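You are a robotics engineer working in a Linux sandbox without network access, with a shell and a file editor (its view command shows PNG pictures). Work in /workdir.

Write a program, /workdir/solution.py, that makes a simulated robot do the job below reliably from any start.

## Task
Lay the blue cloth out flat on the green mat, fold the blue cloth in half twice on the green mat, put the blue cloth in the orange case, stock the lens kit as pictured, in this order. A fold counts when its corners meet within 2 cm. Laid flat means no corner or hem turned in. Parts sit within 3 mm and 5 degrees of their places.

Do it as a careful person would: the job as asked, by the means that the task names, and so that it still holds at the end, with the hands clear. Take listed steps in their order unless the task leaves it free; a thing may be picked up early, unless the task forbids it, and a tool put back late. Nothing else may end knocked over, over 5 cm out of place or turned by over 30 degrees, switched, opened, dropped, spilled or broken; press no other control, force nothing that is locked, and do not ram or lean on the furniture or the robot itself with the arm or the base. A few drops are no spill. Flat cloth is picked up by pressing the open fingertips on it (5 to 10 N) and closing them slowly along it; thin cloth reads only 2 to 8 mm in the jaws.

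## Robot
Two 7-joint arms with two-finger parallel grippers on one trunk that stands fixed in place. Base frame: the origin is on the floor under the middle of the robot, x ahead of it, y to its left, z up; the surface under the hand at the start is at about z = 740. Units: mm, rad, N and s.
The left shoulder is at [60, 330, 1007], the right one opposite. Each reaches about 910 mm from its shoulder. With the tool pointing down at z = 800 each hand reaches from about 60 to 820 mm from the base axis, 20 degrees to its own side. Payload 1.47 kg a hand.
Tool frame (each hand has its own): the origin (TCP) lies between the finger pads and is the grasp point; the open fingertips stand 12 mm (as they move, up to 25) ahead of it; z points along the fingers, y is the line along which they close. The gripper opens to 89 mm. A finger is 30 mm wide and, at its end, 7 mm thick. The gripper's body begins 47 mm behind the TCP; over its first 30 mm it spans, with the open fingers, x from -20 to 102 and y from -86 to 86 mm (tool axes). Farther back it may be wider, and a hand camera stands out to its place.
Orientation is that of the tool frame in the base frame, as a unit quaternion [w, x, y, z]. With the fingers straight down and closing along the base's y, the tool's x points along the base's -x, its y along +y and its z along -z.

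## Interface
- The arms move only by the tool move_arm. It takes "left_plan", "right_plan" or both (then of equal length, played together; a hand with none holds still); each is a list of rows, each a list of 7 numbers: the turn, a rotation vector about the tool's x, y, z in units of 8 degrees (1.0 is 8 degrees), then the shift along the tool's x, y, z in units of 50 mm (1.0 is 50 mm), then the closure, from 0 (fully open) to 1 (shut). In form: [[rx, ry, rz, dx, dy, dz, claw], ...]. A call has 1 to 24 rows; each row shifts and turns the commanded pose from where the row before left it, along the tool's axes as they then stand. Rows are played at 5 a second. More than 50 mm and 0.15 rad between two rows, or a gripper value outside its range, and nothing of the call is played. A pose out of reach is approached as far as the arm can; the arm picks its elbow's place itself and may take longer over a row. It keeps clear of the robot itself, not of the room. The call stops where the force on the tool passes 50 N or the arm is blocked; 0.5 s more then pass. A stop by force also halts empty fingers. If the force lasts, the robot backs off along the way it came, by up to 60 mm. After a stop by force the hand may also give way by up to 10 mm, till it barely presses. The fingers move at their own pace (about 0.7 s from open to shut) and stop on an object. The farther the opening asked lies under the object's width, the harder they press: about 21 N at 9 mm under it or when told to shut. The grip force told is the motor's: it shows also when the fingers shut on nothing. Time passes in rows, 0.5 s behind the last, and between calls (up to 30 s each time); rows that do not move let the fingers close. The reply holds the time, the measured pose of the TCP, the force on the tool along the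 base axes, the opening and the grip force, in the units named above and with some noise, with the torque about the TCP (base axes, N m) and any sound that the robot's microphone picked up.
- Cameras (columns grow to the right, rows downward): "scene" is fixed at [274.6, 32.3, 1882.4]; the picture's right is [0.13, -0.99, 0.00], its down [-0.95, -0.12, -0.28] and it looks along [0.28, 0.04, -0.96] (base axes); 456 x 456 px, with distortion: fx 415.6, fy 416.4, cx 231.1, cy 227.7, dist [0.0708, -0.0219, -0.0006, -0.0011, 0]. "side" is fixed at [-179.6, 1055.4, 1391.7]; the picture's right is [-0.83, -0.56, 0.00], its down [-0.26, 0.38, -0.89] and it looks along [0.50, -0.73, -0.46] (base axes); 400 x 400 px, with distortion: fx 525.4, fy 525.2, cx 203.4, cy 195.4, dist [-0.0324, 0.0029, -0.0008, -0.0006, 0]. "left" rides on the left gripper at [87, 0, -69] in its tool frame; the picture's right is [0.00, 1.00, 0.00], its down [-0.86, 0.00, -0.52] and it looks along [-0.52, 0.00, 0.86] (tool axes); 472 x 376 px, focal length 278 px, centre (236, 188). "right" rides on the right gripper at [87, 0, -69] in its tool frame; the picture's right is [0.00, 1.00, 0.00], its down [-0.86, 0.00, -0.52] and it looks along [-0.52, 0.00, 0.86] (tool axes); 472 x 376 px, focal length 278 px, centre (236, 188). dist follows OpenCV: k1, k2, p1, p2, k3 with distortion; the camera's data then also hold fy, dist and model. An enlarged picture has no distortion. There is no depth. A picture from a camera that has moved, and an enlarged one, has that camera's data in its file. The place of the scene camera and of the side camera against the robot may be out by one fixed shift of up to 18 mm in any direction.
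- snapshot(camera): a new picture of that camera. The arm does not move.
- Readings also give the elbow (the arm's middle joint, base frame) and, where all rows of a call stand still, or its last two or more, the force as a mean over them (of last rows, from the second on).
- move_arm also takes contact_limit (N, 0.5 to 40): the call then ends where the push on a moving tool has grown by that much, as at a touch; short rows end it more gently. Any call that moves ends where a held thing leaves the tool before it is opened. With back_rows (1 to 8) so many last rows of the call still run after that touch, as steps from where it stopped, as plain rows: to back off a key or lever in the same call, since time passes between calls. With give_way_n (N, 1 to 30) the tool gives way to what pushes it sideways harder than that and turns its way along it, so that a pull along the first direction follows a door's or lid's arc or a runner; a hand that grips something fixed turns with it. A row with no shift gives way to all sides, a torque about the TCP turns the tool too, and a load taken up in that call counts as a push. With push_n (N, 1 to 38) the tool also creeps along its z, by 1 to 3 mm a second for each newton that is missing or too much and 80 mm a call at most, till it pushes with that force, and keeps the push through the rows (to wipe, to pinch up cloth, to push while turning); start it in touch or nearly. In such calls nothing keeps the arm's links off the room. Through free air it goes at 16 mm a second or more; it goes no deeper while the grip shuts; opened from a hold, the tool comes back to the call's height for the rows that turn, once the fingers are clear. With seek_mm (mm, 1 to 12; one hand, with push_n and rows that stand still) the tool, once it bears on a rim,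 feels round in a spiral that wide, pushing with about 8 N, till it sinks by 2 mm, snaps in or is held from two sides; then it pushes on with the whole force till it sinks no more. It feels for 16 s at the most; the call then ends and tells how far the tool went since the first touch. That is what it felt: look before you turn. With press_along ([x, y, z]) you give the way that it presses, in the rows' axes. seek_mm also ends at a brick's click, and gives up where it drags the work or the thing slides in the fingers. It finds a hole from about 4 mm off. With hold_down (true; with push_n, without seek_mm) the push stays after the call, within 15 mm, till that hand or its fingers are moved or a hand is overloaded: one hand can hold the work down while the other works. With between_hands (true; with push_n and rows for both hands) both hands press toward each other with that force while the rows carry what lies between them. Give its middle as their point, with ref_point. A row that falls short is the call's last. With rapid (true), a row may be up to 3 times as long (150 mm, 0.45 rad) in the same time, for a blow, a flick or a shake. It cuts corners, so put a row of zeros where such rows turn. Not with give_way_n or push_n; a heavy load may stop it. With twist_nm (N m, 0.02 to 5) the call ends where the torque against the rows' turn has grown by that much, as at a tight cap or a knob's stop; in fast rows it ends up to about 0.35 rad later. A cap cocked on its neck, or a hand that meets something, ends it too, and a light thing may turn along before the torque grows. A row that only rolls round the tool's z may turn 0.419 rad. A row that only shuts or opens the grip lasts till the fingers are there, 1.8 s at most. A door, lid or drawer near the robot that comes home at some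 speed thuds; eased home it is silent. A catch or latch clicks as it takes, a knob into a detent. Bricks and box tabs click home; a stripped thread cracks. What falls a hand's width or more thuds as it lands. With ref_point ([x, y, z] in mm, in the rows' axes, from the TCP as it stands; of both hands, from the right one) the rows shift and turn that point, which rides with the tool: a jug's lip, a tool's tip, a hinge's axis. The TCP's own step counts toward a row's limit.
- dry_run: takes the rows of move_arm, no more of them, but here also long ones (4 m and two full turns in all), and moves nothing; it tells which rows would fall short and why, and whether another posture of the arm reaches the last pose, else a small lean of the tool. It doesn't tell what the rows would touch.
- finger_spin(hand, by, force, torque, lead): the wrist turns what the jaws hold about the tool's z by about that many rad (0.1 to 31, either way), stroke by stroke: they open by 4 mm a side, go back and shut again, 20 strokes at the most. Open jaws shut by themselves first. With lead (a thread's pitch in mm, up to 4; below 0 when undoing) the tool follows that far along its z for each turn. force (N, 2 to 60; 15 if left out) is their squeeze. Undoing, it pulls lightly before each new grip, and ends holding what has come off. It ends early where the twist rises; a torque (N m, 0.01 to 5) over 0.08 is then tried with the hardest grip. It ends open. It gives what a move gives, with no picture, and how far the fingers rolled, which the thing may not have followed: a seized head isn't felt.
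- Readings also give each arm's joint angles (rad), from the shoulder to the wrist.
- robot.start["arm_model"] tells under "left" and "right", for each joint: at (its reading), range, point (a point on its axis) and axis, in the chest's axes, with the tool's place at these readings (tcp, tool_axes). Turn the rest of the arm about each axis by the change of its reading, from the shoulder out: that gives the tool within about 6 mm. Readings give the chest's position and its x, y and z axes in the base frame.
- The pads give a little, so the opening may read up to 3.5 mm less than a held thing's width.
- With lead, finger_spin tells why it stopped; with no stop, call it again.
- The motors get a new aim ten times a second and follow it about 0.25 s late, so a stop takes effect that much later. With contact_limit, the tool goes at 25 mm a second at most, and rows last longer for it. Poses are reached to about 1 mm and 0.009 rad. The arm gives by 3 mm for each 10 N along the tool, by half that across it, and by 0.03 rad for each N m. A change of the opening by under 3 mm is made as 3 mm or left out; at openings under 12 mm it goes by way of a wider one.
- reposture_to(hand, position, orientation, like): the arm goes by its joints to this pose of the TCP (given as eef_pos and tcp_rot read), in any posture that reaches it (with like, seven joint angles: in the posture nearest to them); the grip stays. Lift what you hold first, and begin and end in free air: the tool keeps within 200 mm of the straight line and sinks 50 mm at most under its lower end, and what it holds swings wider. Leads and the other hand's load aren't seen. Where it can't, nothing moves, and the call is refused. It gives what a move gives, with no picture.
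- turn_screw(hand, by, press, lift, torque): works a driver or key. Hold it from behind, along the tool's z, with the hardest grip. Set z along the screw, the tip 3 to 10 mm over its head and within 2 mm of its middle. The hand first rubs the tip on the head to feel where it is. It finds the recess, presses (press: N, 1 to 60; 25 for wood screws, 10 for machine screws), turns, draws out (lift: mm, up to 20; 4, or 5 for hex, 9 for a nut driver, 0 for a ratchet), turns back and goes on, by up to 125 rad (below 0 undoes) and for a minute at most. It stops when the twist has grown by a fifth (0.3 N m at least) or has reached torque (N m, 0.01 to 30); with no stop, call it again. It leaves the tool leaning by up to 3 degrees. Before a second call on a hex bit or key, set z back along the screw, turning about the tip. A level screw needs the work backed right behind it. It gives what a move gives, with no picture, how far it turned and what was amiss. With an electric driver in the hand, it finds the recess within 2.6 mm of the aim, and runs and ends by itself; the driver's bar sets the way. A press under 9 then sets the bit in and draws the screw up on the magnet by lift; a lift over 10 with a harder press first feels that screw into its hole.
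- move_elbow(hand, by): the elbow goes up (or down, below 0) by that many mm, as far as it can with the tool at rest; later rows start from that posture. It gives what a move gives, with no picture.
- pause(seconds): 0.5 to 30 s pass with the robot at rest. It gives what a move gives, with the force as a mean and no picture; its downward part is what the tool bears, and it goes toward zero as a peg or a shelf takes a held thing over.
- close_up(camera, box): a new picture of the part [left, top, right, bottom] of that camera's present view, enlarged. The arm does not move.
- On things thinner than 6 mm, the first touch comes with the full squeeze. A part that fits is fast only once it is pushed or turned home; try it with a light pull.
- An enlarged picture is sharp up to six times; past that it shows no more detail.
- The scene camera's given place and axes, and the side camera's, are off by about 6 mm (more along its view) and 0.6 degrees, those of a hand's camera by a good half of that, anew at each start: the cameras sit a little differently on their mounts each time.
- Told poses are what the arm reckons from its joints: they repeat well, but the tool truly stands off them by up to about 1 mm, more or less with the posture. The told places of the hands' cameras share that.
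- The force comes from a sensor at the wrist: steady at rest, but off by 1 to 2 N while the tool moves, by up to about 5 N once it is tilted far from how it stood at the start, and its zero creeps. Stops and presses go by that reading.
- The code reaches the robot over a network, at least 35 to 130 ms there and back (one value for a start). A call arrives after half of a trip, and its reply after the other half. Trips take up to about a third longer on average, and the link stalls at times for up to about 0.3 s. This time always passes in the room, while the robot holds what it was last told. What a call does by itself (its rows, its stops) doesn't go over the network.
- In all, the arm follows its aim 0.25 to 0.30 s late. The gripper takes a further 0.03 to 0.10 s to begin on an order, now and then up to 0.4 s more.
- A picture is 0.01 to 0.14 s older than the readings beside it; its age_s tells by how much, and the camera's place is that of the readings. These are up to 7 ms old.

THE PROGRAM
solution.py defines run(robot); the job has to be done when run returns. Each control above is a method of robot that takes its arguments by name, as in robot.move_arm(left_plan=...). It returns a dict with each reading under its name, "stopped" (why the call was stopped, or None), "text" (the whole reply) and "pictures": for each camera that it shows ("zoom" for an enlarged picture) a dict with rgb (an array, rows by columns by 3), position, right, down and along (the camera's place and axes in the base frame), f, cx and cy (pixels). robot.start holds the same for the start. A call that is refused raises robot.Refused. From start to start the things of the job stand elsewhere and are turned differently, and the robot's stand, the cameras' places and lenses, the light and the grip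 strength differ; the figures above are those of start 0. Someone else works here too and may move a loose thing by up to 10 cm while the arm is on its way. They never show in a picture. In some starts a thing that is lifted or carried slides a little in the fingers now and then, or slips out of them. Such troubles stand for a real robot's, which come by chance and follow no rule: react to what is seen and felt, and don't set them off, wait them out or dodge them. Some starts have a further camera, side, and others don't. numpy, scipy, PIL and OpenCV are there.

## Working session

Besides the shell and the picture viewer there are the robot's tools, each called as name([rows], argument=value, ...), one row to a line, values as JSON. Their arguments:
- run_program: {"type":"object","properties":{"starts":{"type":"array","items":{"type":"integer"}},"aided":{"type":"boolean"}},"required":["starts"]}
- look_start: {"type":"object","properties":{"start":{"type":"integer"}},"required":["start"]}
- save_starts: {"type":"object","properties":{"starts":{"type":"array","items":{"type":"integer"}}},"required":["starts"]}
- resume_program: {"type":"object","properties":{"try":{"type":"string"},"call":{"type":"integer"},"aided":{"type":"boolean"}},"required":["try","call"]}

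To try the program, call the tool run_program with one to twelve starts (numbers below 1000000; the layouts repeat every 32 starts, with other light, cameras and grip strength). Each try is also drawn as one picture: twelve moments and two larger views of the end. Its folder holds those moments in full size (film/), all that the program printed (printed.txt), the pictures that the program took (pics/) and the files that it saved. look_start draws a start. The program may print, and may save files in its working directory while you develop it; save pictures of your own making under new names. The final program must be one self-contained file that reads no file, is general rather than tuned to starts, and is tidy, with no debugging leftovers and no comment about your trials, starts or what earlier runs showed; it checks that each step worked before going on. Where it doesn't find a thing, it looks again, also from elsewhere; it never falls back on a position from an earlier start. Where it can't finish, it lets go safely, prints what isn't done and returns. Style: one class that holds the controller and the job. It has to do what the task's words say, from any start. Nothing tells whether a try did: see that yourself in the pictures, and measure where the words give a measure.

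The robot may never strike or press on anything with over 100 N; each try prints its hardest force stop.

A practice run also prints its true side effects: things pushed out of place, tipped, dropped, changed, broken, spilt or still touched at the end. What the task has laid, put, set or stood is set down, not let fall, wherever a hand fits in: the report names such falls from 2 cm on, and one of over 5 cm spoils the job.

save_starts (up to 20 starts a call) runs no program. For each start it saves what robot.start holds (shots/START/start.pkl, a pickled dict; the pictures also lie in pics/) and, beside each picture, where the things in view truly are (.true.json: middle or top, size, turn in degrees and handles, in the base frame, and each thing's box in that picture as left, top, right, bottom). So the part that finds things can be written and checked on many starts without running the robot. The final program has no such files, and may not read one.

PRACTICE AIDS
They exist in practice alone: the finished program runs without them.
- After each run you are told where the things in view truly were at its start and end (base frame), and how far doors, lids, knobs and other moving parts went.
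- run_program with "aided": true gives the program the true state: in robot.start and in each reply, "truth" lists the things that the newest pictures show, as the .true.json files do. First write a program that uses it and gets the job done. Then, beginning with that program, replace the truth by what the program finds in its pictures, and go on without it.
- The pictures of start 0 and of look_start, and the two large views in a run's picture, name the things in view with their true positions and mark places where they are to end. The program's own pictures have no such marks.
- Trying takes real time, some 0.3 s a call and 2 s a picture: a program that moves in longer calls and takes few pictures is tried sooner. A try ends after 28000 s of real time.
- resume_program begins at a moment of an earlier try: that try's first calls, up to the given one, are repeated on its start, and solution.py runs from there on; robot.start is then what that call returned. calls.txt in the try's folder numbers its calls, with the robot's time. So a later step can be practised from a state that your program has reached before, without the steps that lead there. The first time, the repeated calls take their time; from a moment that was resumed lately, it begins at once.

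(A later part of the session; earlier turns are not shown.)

View /workdir/view/a.png

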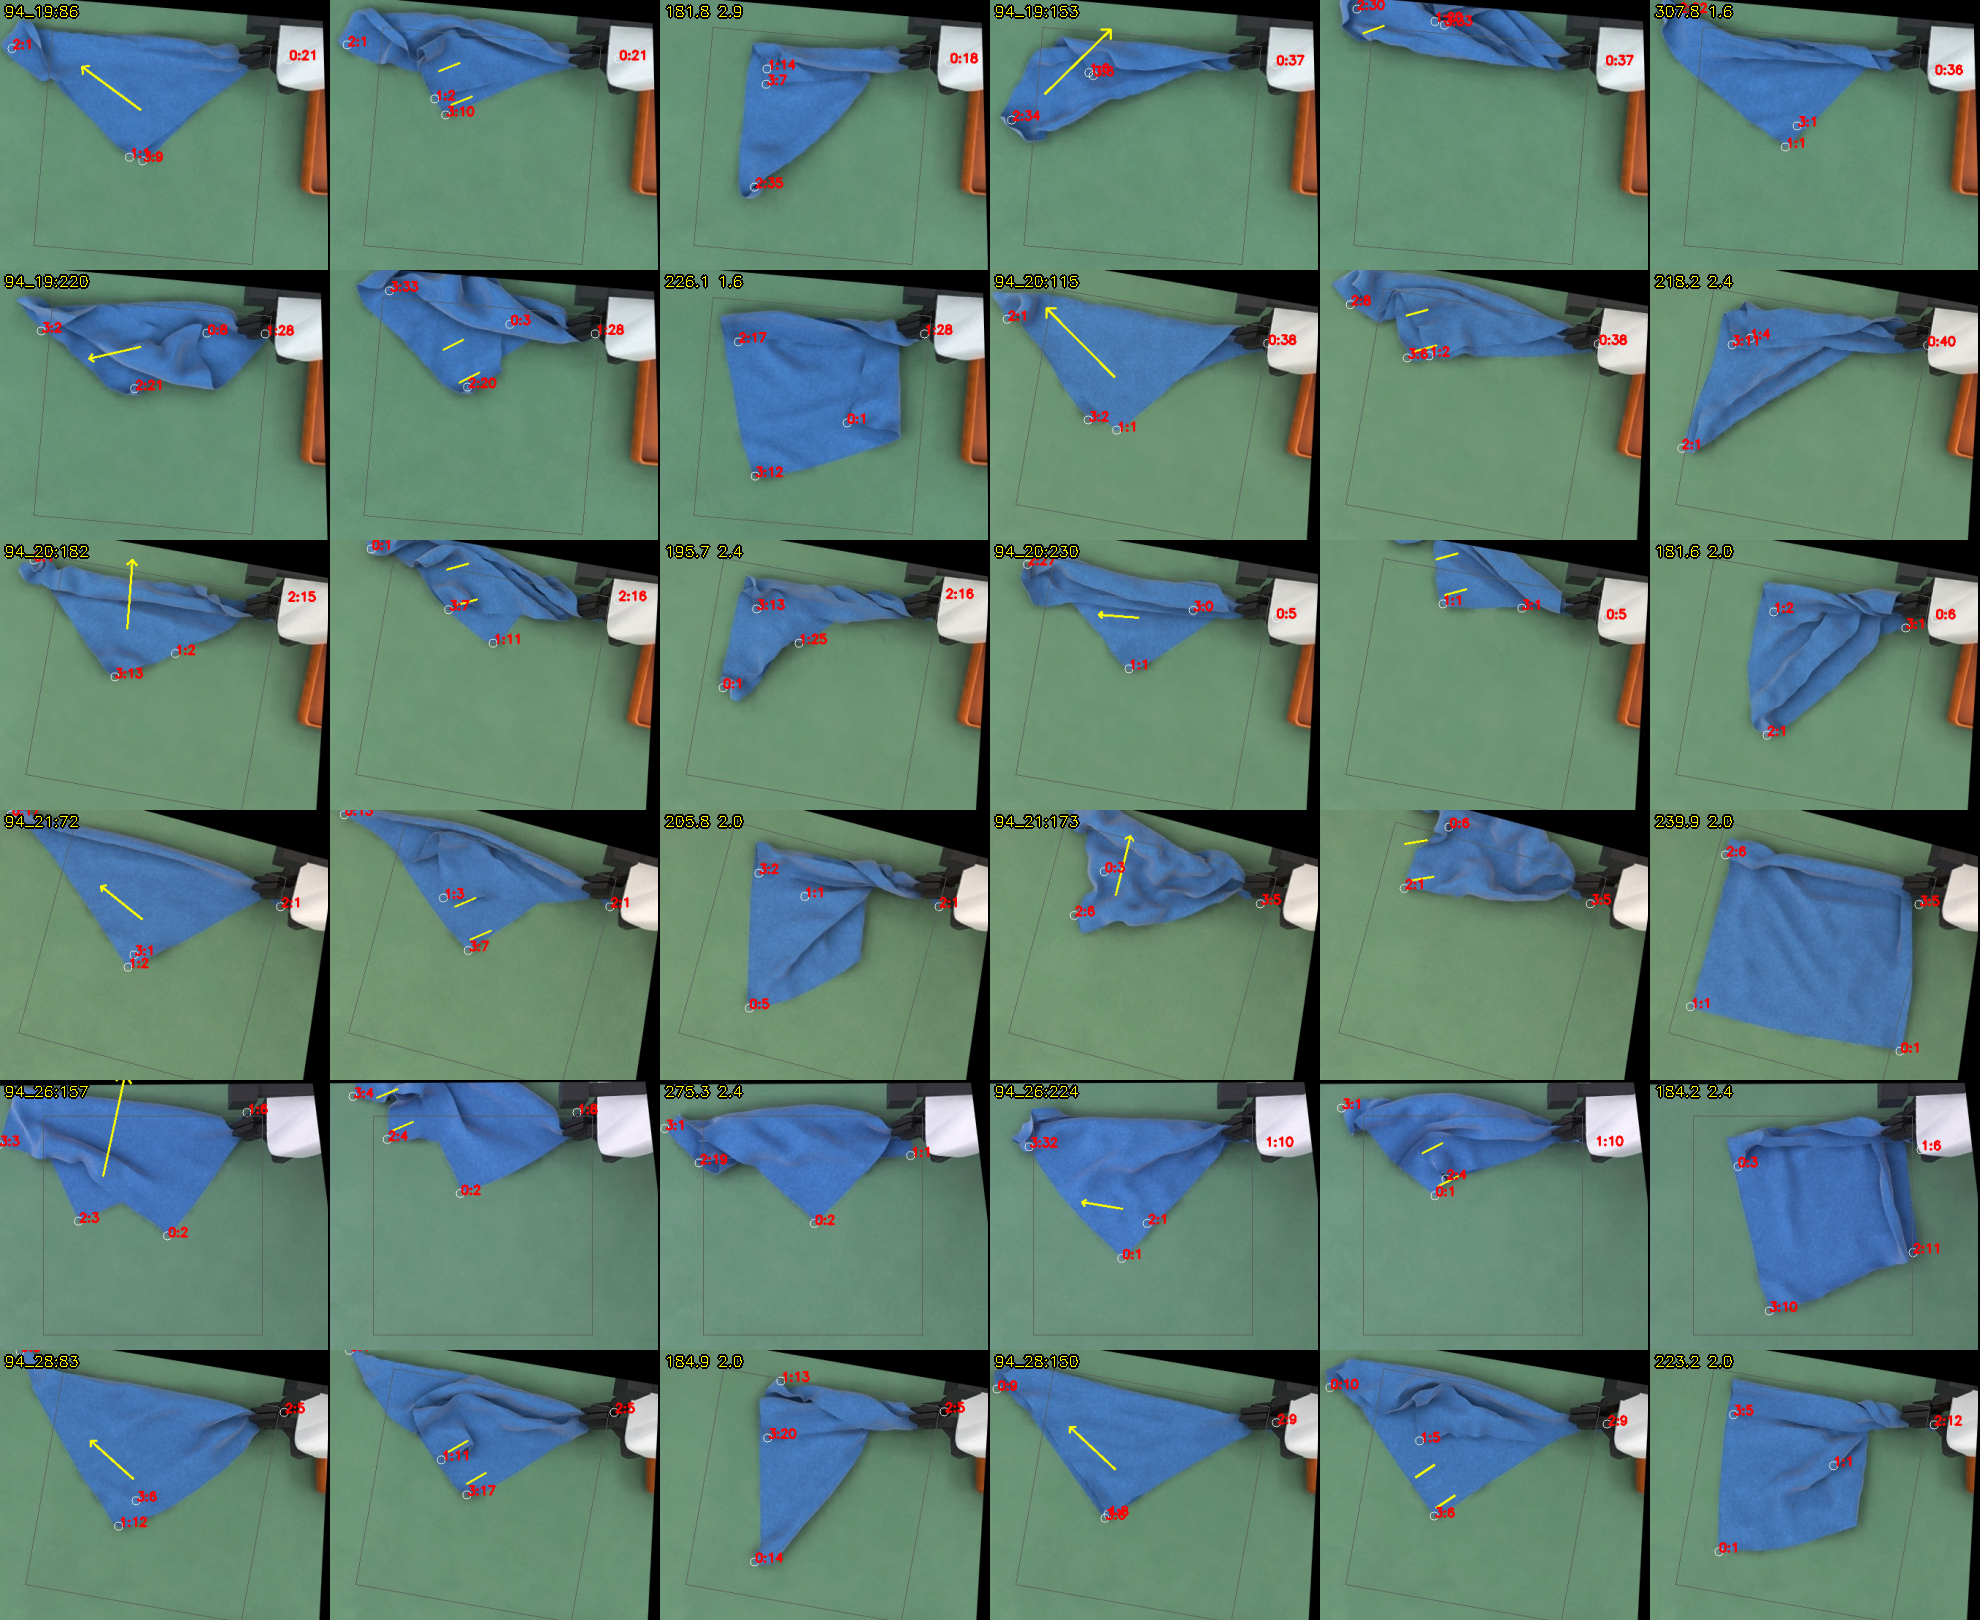

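```bash
cd /workdir && wc -l src/*.py tools/dev.py && cat src/a_head.py src/b_cloth.py
```

```text
  318 src/a_head.py
  188 src/b_cloth.py
  126 src/c_kit.py
  154 src/e_job.py
  157 src/f_look.py
  169 src/g_parts.py
  323 src/h_cloth.py
  184 src/i_fold.py
  120 tools/dev.py
 1739 total
"""Lay the cloth flat, fold it twice, put it in the case and stock the lens kit.

Lengths are in mm and angles in degrees, in the robot's base frame. A hand's pose is the array
[x, y, z, yaw, tilt, roll]: yaw is the bearing of the tool's x axis (the camera's side), tilt leans
the fingers toward that side, and roll leans them to the left of it.
"""
from dataclasses import dataclass

import cv2
import numpy as np
from scipy.interpolate import CubicHermiteSpline
from scipy.ndimage import gaussian_filter1d, map_coordinates
from scipy.optimize import least_squares
from scipy.spatial import KDTree
from scipy.spatial.transform import Rotation

HANDS = ("left", "right")
SIDE = {"left": 1, "right": -1}
SHOULDER = {"left": np.array([60.0, 330.0, 1007.0]), "right": np.array([60.0, -330.0, 1007.0])}
CAMERA_IN_TOOL = np.array([87.0, 0.0, -69.0])
CAMERA_AXES = Rotation.from_euler("ZX", [90, -31.2], degrees=True).as_matrix()
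FULL_OPENING = 89.0
TABLE = 740.0
CLOTH_SIDE = 300.0
HEM_LENGTH = 293.0
TRAIL = 114.0
NEAR, FAR = -1, 1


class Trouble(Exception):
    """A step did not work out."""


# ---------------------------------------------------------------------------------- geometry

def unit(v):
    return np.asarray(v, float) / np.linalg.norm(v)


def heading(angle):
    return np.array([np.cos(np.radians(angle)), np.sin(np.radians(angle))])


def bearing(v):
    return float(np.degrees(np.arctan2(v[1], v[0])))


def nearest(angle, target, period=360.0):
    """The angle that is equivalent to `angle` and nearest to `target`."""
    return target + (angle - target + period / 2) % period - period / 2


def perp(v):
    return np.array([-v[1], v[0]])


def dist(a, b):
    return float(np.linalg.norm(np.asarray(a)[:2] - np.asarray(b)[:2]))


def gaps(points, others):
    """The distance from each point to the nearest of the others."""
    return KDTree(others).query(points)[0]


def grid(middle, spans, steps):
    axes = [m + np.arange(-span, span + step / 2, step) for m, span, step in zip(middle, spans, steps)]
    return np.stack(np.meshgrid(*axes), -1).reshape(-1, len(axes))


def border(polygon, count):
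    """That many points along each side of a polygon."""
    return np.concatenate([np.linspace(a, b, count, endpoint=False) for a, b in zip(polygon, np.roll(polygon, -1, 0))])


@dataclass
class Frame:
    """A place on the table with a direction."""
    centre: np.ndarray
    angle: float

    @property
    def ahead(self):
        return heading(self.angle)

    @property
    def left(self):
        return heading(self.angle + 90)

    def at(self, ahead, left):
        return self.centre + np.multiply.outer(ahead, self.ahead) + np.multiply.outer(left, self.left)

    def local(self, points):
        return (np.asarray(points, float)[..., :2] - self.centre) @ np.column_stack([self.ahead, self.left])

    def corners(self, ahead, left):
        return np.array([self.at(i * ahead, j * left) for i, j in ((-1, -1), (1, -1), (1, 1), (-1, 1))])

    def outside(self, points, ahead, left):
        """How far points lie outside a rectangle round this place; below zero they lie inside."""
        beyond = np.abs(self.local(points)) - [ahead, left]
        return np.linalg.norm(np.maximum(beyond, 0), axis=-1) + np.minimum(beyond.max(-1), 0)


def trailing(start, goal):
    """The places through which a hitch takes what trails behind it from one place to another without a skid."""
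    tails = [place.at(-TRAIL, 0) for place in (start, goal)]
    track = CubicHermiteSpline([0, 1], tails, [0.8 * dist(*tails) * place.ahead for place in (start, goal)])
    places = [start]
    for share in np.linspace(0, 1, 400):
        angle = nearest(bearing(track(share, 1)), places[-1].angle)
        place = Frame(track(share) + TRAIL * heading(angle), angle)
        if dist(place.centre, places[-1].centre) > 11 or share == 1:
            places.append(place)
    return places


def azimuth(hand, point):
    return bearing(np.asarray(point)[:2] - SHOULDER[hand][:2])


def tool_axes(yaw, tilt, roll=0.0):
    return Rotation.from_euler("ZXY", [yaw, roll, -tilt], degrees=True).as_matrix() * [1, -1, -1]


def tool_angles(axes):
    yaw, roll, pitch = Rotation.from_matrix(axes * [1, -1, -1]).as_euler("ZXY", degrees=True)
    return yaw, -pitch, roll


def tip_in_tool(tilt):
    """Where the shut fingertips pinch: a leaning finger stands on its heel."""
    return np.array([-12.0 * np.clip(tilt / 8.0, -1, 1), 0.0, 25.0])


def tip_pose(point, height, yaw, tilt=0.0, roll=0.0):
    """The pose that puts the shut fingertips `height` above a point of the table."""
    tip = np.array([point[0], point[1], TABLE + height])
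    return np.array([*(tip - tool_axes(yaw, tilt, roll) @ tip_in_tool(tilt)), yaw, tilt, roll])


def grip_pose(point, height, yaw, tilt):
    """The pose that puts the middle of the pads `height` above a point of the table."""
    return np.array([*([point[0], point[1], TABLE + height] - 13.0 * tool_axes(yaw, tilt)[:, 2]), yaw, tilt, 0.0])


def rolled_pose(point, height, facing, lean, turn):
    """The pose for shut fingertips that lean toward `facing` and are rolled about themselves by `turn`."""
    axes = tool_axes(facing, lean) @ Rotation.from_euler("z", -turn, degrees=True).as_matrix()
    return np.array([*([point[0], point[1], TABLE + height] - 25.0 * axes[:, 2]), *tool_angles(axes)])


def lifted(pose, height):
    return pose + [0, 0, height, 0, 0, 0]


def tip_of(pose):
    return pose[:3] + tool_axes(*pose[3:]) @ tip_in_tool(pose[4])


def camera_pose(point, height, yaw, tilt):
    """The pose that puts the hand's camera `height` above a point of the table."""
    eye = np.array([point[0], point[1], TABLE + height])
    return np.array([*(eye - tool_axes(yaw, tilt) @ CAMERA_IN_TOOL), yaw, tilt, 0.0])


def reach_margin(hand, pose):
    """How much farther the arm could stretch at this pose."""
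    z = tool_axes(*pose[3:])[:, 2]
    flange = pose[:3] - 247.0 * z - SHOULDER[hand]
    along = flange @ z
    return 649.0 - np.hypot(np.linalg.norm(flange - along * z) - 76.0, along)


def within_reach(hand, pose):
    """A pose with the same fingertips, leant away from the shoulder if the reach asks for it."""
    tip, outward = tip_of(pose), heading(azimuth(hand, pose) - pose[3])
    for _ in range(14):
        if reach_margin(hand, pose) > 10:
            break
        pose = tip_pose(tip, tip[2] - TABLE, pose[3], *(pose[4:] + 2 * outward))
    return pose


# ---------------------------------------------------------------------------------- pictures

class View:
    """A picture with its camera.

    `mount` is the camera's true shift and turn from its told place, in its own axes, and `green`
    is the colour in which it sees the mat.
    """

    def __init__(self, picture, mount=np.zeros(6), green=np.full(3, 128.0)):
        self.rgb, self.green = picture["rgb"], green
        axes = Rotation.from_matrix(np.column_stack([picture["right"], picture["down"], picture["along"]]))
        self.eye = picture["position"] + axes.apply(mount[:3])
        self.axes = (axes * Rotation.from_rotvec(mount[3:], degrees=True)).as_matrix()
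        self.focal = float(picture["f"])
        self.centre = np.array([picture["cx"], picture["cy"]], float) - 0.5

    def project(self, points):
        local = (np.asarray(points, float) - self.eye) @ self.axes
        return local[..., :2] / np.maximum(local[..., 2:], 1.0) * self.focal + self.centre

    def on_level(self, pixels, z):
        """Where the rays through these pixels meet the level z."""
        flat = (np.asarray(pixels, float) - self.centre) / self.focal
        rays = np.concatenate([flat, np.ones_like(flat[..., :1])], -1) @ self.axes.T
        return self.eye[:2] + rays[..., :2] * (z - self.eye[2]) / np.minimum(rays[..., 2:], -1e-3)

    def shows(self, pixels):
        return ((pixels >= 1) & (pixels <= np.array(self.rgb.shape[1::-1]) - 2)).all(-1)

    def plan(self, middle, half, z=TABLE + 1, step=1.0):
        """The picture redrawn as a map of the level z."""
        origin = np.round(np.asarray(middle)[:2] - half)
        xs, ys = (o + np.arange(0, 2 * h, step) for o, h in zip(origin, np.broadcast_to(half, 2)))
        x, y = np.meshgrid(xs, ys)
        pixels = self.project(np.stack([x, y, np.full_like(x, z)], -1)).astype(np.float32)
        rgb = cv2.remap(self.rgb, pixels[..., 0], pixels[..., 1], cv2.INTER_LINEAR)
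        return Plan(rgb, self.shows(pixels), origin, step, self.green)

    def likeliest(self, outlines):
        """The index of the outline whose strokes have most contrast across them."""
        middles, normals = crossings(self.project(outlines))
        light = np.log(cv2.GaussianBlur(self.rgb.astype(np.float32), (0, 0), 0.8) + 8)
        contrast = np.abs(sample(light, middles + 3 * normals) - sample(light, middles - 3 * normals)).mean(-1)
        return np.argmax(np.minimum(contrast, 0.7).mean(1))

    def fit(self, outline, guess, spread, reaches):
        """Adjust the parameters of an outline till its strokes lie on edges of the picture.

        Returns the parameters and the share of the strokes in view that found an edge.
        """
        image, found = cv2.GaussianBlur(self.rgb.astype(np.float32), (0, 0), 0.8), np.array(guess, float)
        for reach in reaches:
            middles, normals = crossings(self.project(outline(found)))
            offsets = np.arange(-reach, reach + 0.1, 0.125)
            probes = middles[:, None] + offsets[:, None] * normals[:, None]
            change = np.linalg.norm(sample(image, probes + normals[:, None]) - sample(image, probes - normals[:, None]), axis=2)
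            best = np.argmax(gaussian_filter1d(change, 3, axis=1) * (1 - 0.3 * (offsets / reach) ** 2), 1)
            edges, seen = middles + offsets[best, None] * normals, self.shows(middles)
            weights = seen * np.clip(change.max(1) / 12 - 0.3, 0, 1)

            def misses(parameters):
                return ((self.project(outline(parameters)).mean(1) - edges) * normals).sum(1)

            found = least_squares(lambda parameters: np.r_[weights * misses(parameters) / (reach / 5), (parameters - guess) / spread],
                                  found, loss="cauchy", x_scale=spread).x
        return found, ((np.abs(misses(found)) < reach / 2) & (weights > 0.2)).sum() / max(seen.sum(), 1)


def sample(image, pixels):
    """The picture's values at pixels of any shape."""
    layers = np.moveaxis(np.atleast_3d(image), -1, 0)
    return np.stack([map_coordinates(layer, [pixels[..., 1], pixels[..., 0]], order=1, mode="nearest") for layer in layers], -1)


def strokes(points):
    return np.stack([points[:-1], points[1:]], 1)


def crossings(ends):
    """The middles of strokes in a picture, and the directions across them."""
    normals = (ends[..., 1, :] - ends[..., 0, :]) @ [[0, 1], [-1, 0]]
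    return ends.mean(-2), normals / np.linalg.norm(normals, axis=-1, keepdims=True)


def circle(centre, z, radius, count=48):
    rim = np.asarray(centre)[:2] + radius * heading(np.linspace(0, 360, count + 1)).T
    return np.column_stack([rim, np.full(count + 1, z)])


@dataclass
class Plan:
    """A map of a level: columns run along x and rows along y."""
    rgb: np.ndarray
    seen: np.ndarray
    origin: np.ndarray
    step: float
    green: np.ndarray

    def match(self, *colours):
        """How well each pixel has one of these colours, from 0 to 1."""
        r, g, b = np.moveaxis(np.log((cv2.GaussianBlur(self.rgb.astype(np.float32), (0, 0), 0.7) + 4) / (self.green + 4)), -1, 0)
        tones = np.stack([r - g, b - g, (r + g + b) / 3], -1)
        miss = np.min([np.linalg.norm((tones - tone) / leeway, axis=-1) for tone, leeway in colours], 0)
        return (np.clip(3.2 - 2 * miss, 0, 1) * self.seen).astype(np.float32)

    def mean_round(self, layer, outer, inner=-1.0):
        """The mean of a layer over a disc or a ring round each pixel."""
        span = np.arange(-int(outer / self.step), int(outer / self.step) + 1) * self.step
        radius = np.hypot(*np.meshgrid(span, span))
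        kernel = ((radius <= outer) & (radius > inner)).astype(np.float32)
        return cv2.filter2D(layer, -1, kernel / kernel.sum())

    def patches(self, mask, least):
        """The connected patches of a mask that cover at least that area, largest first."""
        count, labels, stats, _ = cv2.connectedComponentsWithStats(mask.astype(np.uint8))
        return [labels == label for label in 1 + np.argsort(-stats[1:, 4]) if stats[label, 4] * self.step ** 2 >= least]

    def points(self, mask):
        return self.world(np.argwhere(mask)[:, ::-1])

    def inside(self, polygon):
        corners = np.round(self.pixels(polygon)).astype(np.int32)
        return cv2.fillPoly(np.zeros(self.seen.shape, np.uint8), [corners], 1) > 0

    def world(self, pixels):
        return self.origin + self.step * np.asarray(pixels, float)

    def pixels(self, points):
        return (np.asarray(points, float)[..., :2] - self.origin) / self.step

    def sample(self, layer, points):
        at = np.round(self.pixels(points)).astype(int)
        return layer[np.clip(at[..., 1], 0, layer.shape[0] - 1), np.clip(at[..., 0], 0, layer.shape[1] - 1)]


# ---------------------------------------------------------------------------------- the cloth

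@dataclass
class Corner:
    """A sharp turn of the cloth's outline, with the two straight runs that leave it."""
    point: np.ndarray
    edges: np.ndarray
    lengths: np.ndarray
    angle: float
    blunt: float
    clean: float

    @property
    def inward(self):
        return unit(self.edges.sum(0))

    @property
    def doubt(self):
        """Near zero for a true corner that lies flat and free."""
        return (max(abs(self.angle - 92) - 4, 0) / 12 + max(self.blunt - 2.5, 0) / 2
                + max(55 - self.lengths.min(), 0) / 25 + max(65 - self.clean, 0) / 25)


class Cloth:
    """The blue cloth as it shows on a map of the table."""

    def __init__(self, plan):
        self.plan = plan
        r, g, b = np.moveaxis(cv2.GaussianBlur(plan.rgb.astype(np.float32), (0, 0), 0.8 / plan.step) + 2, -1, 0)
        blueness = (b - g) / (b + g)
        blue = (blueness > 0.07) & ((b - r) / (b + r) > 0.15) & plan.seen
        count, labels, stats, _ = cv2.connectedComponentsWithStats(blue.astype(np.uint8))
        if count < 2 or stats[1:, 4].max() * plan.step ** 2 < 1500:
            raise Trouble("the cloth is not in view")
        body = (labels == 1 + np.argmax(stats[1:, 4])).astype(np.uint8)
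        contour = max(cv2.findContours(body, cv2.RETR_EXTERNAL, cv2.CHAIN_APPROX_NONE)[0], key=len)
        self.mask = cv2.drawContours(np.zeros_like(body), [contour], -1, 1, -1)
        self.area = float(self.mask.sum()) * plan.step ** 2
        self.centre = plan.world(np.argwhere(self.mask).mean(0)[::-1])
        self.cut_off = bool((cv2.dilate(self.mask, np.ones((5, 5), np.uint8), borderValue=0).astype(bool)
                             & ~np.pad(plan.seen[1:-1, 1:-1], 1)).any())
        self.outline = self._resample(plan.world(contour[:, 0]))
        self.creases = self._creases(np.log(b), np.log(r))
        self.corners = sorted(self._corners(), key=lambda corner: corner.doubt)

    @staticmethod
    def _resample(points):
        """The outline anticlockwise, one point to the millimetre."""
        points = gaussian_filter1d(points, 1.0, axis=0, mode="wrap")
        if cv2.contourArea(points.astype(np.float32), True) < 0:
            points = points[::-1]
        closed = np.vstack([points, points[:1]])
        run = np.r_[0, np.cumsum(np.linalg.norm(np.diff(closed, axis=0), axis=1))]
        return np.column_stack([np.interp(np.arange(run[-1]), run, closed[:, i]) for i in (0, 1)])

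    def _creases(self, *channels):
        """Where shading or a hem shows that the cloth is not one smooth layer."""
        step = self.plan.step
        inner = (cv2.distanceTransform(self.mask, cv2.DIST_L2, 3) * step > 3.5).astype(np.float32)

        def blur(layer, sigma):
            weight = cv2.GaussianBlur(inner, (0, 0), sigma / step)
            return cv2.GaussianBlur(layer * inner, (0, 0), sigma / step) / np.maximum(weight, 1e-3)

        blue, red = channels
        shade = np.abs(blur(blue, 1.8) - blur(blue, 9.0)) / 0.055
        sheen = np.abs(blur(red - blue, 1.8) - blur(red - blue, 9.0)) / 0.09
        return (np.maximum(shade, sheen) > 1) & (inner > 0)

    def _straight_run(self, index, way):
        """The line along which the outline leaves a point, and how far it keeps to it."""
        points = self.outline[(index + way * np.arange(330)) % len(self.outline)]
        length = 22
        while True:
            part = points[4:length]
            middle = part.mean(0)
            along = np.linalg.svd(part - middle, full_matrices=False)[2][0]
            along *= np.sign(along @ (part[-1] - part[0]))
            ahead = points[length:length + 6]
            if len(ahead) < 6 or np.abs((ahead - middle) @ perp(along)).max() > 2.0 + length / 100:
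                return middle, along, length
            length += 4

    def _corners(self):
        line, span = self.outline, 12
        back, ahead = np.roll(line, span, 0) - line, np.roll(line, -span, 0) - line
        turn = np.degrees(np.arctan2(ahead[:, 0] * back[:, 1] - ahead[:, 1] * back[:, 0], (back * ahead).sum(1))) % 360
        sharpest = np.min([np.roll(turn, k) for k in range(-span, span + 1)], 0)
        creases = self.plan.world(np.argwhere(self.creases)[:, ::-1])
        for index in np.flatnonzero((turn == sharpest) & (turn < 135)):
            (p, a, length_a), (q, b, length_b) = self._straight_run(index, 1), self._straight_run(index, -1)
            angle = np.degrees(np.arccos(np.clip(a @ b, -1, 1)))
            if not 30 < angle < 150:
                continue
            point = p + a * np.linalg.solve(np.column_stack([a, -b]), q - p)[0]
            radii = np.sort(np.linalg.norm(creases - point, axis=1))
            enough = int(25 / self.plan.step ** 2)
            clean = radii[enough] if len(radii) > enough else CLOTH_SIDE
            blunt = np.linalg.norm(line - point, axis=1).min()
            if blunt > 8:
                point = line[index]
            yield Corner(point, np.array([a, b]), np.array([length_a, length_b], float), angle, blunt, clean)

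    def along_outline(self, point, length=0):
        """The outline's point at that distance round from `point`, and the inward normal there."""
        line = self.outline
        index = np.argmin(np.linalg.norm(line - point, axis=1)) + int(length)
        return line[index % len(line)], perp(unit(line[(index + 12) % len(line)] - line[(index - 12) % len(line)]))

    def inner_points(self):
        """Points all over the cloth, and how far each lies inside its outline."""
        points = self.plan.points(self.mask)[::7]
        return points, self.plan.sample(cv2.distanceTransform(self.mask, cv2.DIST_L2, 5), points) * self.plan.step

    def box(self):
        """The corners, anticlockwise, of the smallest rectangle round the cloth."""
        corners = cv2.boxPoints(cv2.minAreaRect(self.outline.astype(np.float32))).astype(float)
        return corners if cv2.contourArea(corners.astype(np.float32), True) > 0 else corners[::-1]

    def frame(self, angle):
        """The middle of the cloth's box, facing along the side that is nearest to that angle."""
        box = self.box()
        return Frame(box.mean(0), nearest(bearing(box[1] - box[0]), angle, 90))

    def farthest(self, direction):
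        return self.outline[np.argmax(self.outline @ direction)]

    def edge(self, frame, axis, sign, across):
        """Where the outline crosses an axis of a frame on one side, that far off the axis."""
        local = frame.local(self.outline)
        reach = sign * local[np.abs(local[:, 1 - axis] - across) < 14, axis]
        if len(reach) < 10:
            raise Trouble("the cloth does not lie where it did")
        return sign * float(np.median(reach[reach > reach.max() - 10]))

    def side_corners(self, square, side):
        """For each hand, the corner at its end of the near or the far side."""
        return {hand: self.farthest(side * square.ahead + left * square.left) for hand, left in SIDE.items()}

    def flat_corners(self, angle):
        """Where the four corners of the spread cloth lie, and where they belong in the flat square that fits it best."""
        half, rough = HEM_LENGTH / 2, self.frame(angle)
        x, y, angle = least_squares(lambda place: Frame(place[:2], place[2]).outside(self.outline[::6], half, half),
                                    [*rough.centre, rough.angle], loss="cauchy", f_scale=2).x
        square = Frame(np.array([x, y]), angle).corners(half, half)
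        return np.array([self.farthest(corner - [x, y]) for corner in square]), square

    def breadth(self, tip, outward):
        """How broad the cloth is just behind a tip: about 20 at a sharp corner, and more at one that is turned in."""
        behind, across = Frame(tip, bearing(outward)).local(self.outline).T
        return float(np.ptp(across[behind > -8]))

    def is_spread(self):
        return self.area > 0.73 * CLOTH_SIDE ** 2

    def free_hem(self, angle, side):
        """For each hand its end of a whole straight hem along the near or far side; None if none shows there.

        A cloth that is folded into a triangle shows hems too, but they are doubled and slant by half a right angle.
        """
        hems, most_slant = [], np.interp(self.area / CLOTH_SIDE ** 2, [0.36, 0.38, 0.49, 0.51], [0, 24, 24, 43])
        for turn in (0, -18, 18, -35, 35):
            ends = self.side_corners(Frame(self.centre, angle + turn), side)
            length, slant = dist(*ends.values()), abs(nearest(bearing(ends["left"] - ends["right"]) - 90 - angle, 0))
            if length > 220 and slant < most_slant and gaps(np.linspace(*ends.values()), self.outline).max() < 20:
                hems.append((length - slant, ends))
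        return max(hems, key=lambda hem: hem[0])[1] if hems else None

    def worst_hem(self, square):
        """The point on the sides of its square that the cloth stays farthest from, and the outward direction there."""
        points, frame = border(square, 30)[np.abs(np.arange(120) % 30 - 15) < 11], Frame(square.mean(0), bearing(square[1] - square[0]))
        point = points[np.argmax(gaps(points, self.outline))]
        return point, heading(nearest(frame.angle, bearing(point - frame.centre), 90))

    def is_flat(self, leeway):
        """Whether the cloth fills its whole square, with no corner or hem turned in."""
        tips, square = self.flat_corners(0)
        return (not self.cut_off and np.linalg.norm(tips - square, axis=1).max() < 6 + leeway
                and gaps(border(square, 30), self.outline).max() < 5.5 + leeway)

    def is_folded(self, folds):
        """Whether the cloth fills the rectangle, and no more, that it has when folded once or twice."""
        box = self.box()
        sides = np.sort([dist(box[0], box[1]), dist(box[1], box[2])])
        least, most, gap = {1: ((138, 285), (160, 312), 20), 2: ((135, 135), (170, 170), 40)}[folds]
        return not self.cut_off and (least < sides).all() and (sides < most).all() and gaps(border(box, 30), self.outline).max() < gap
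```

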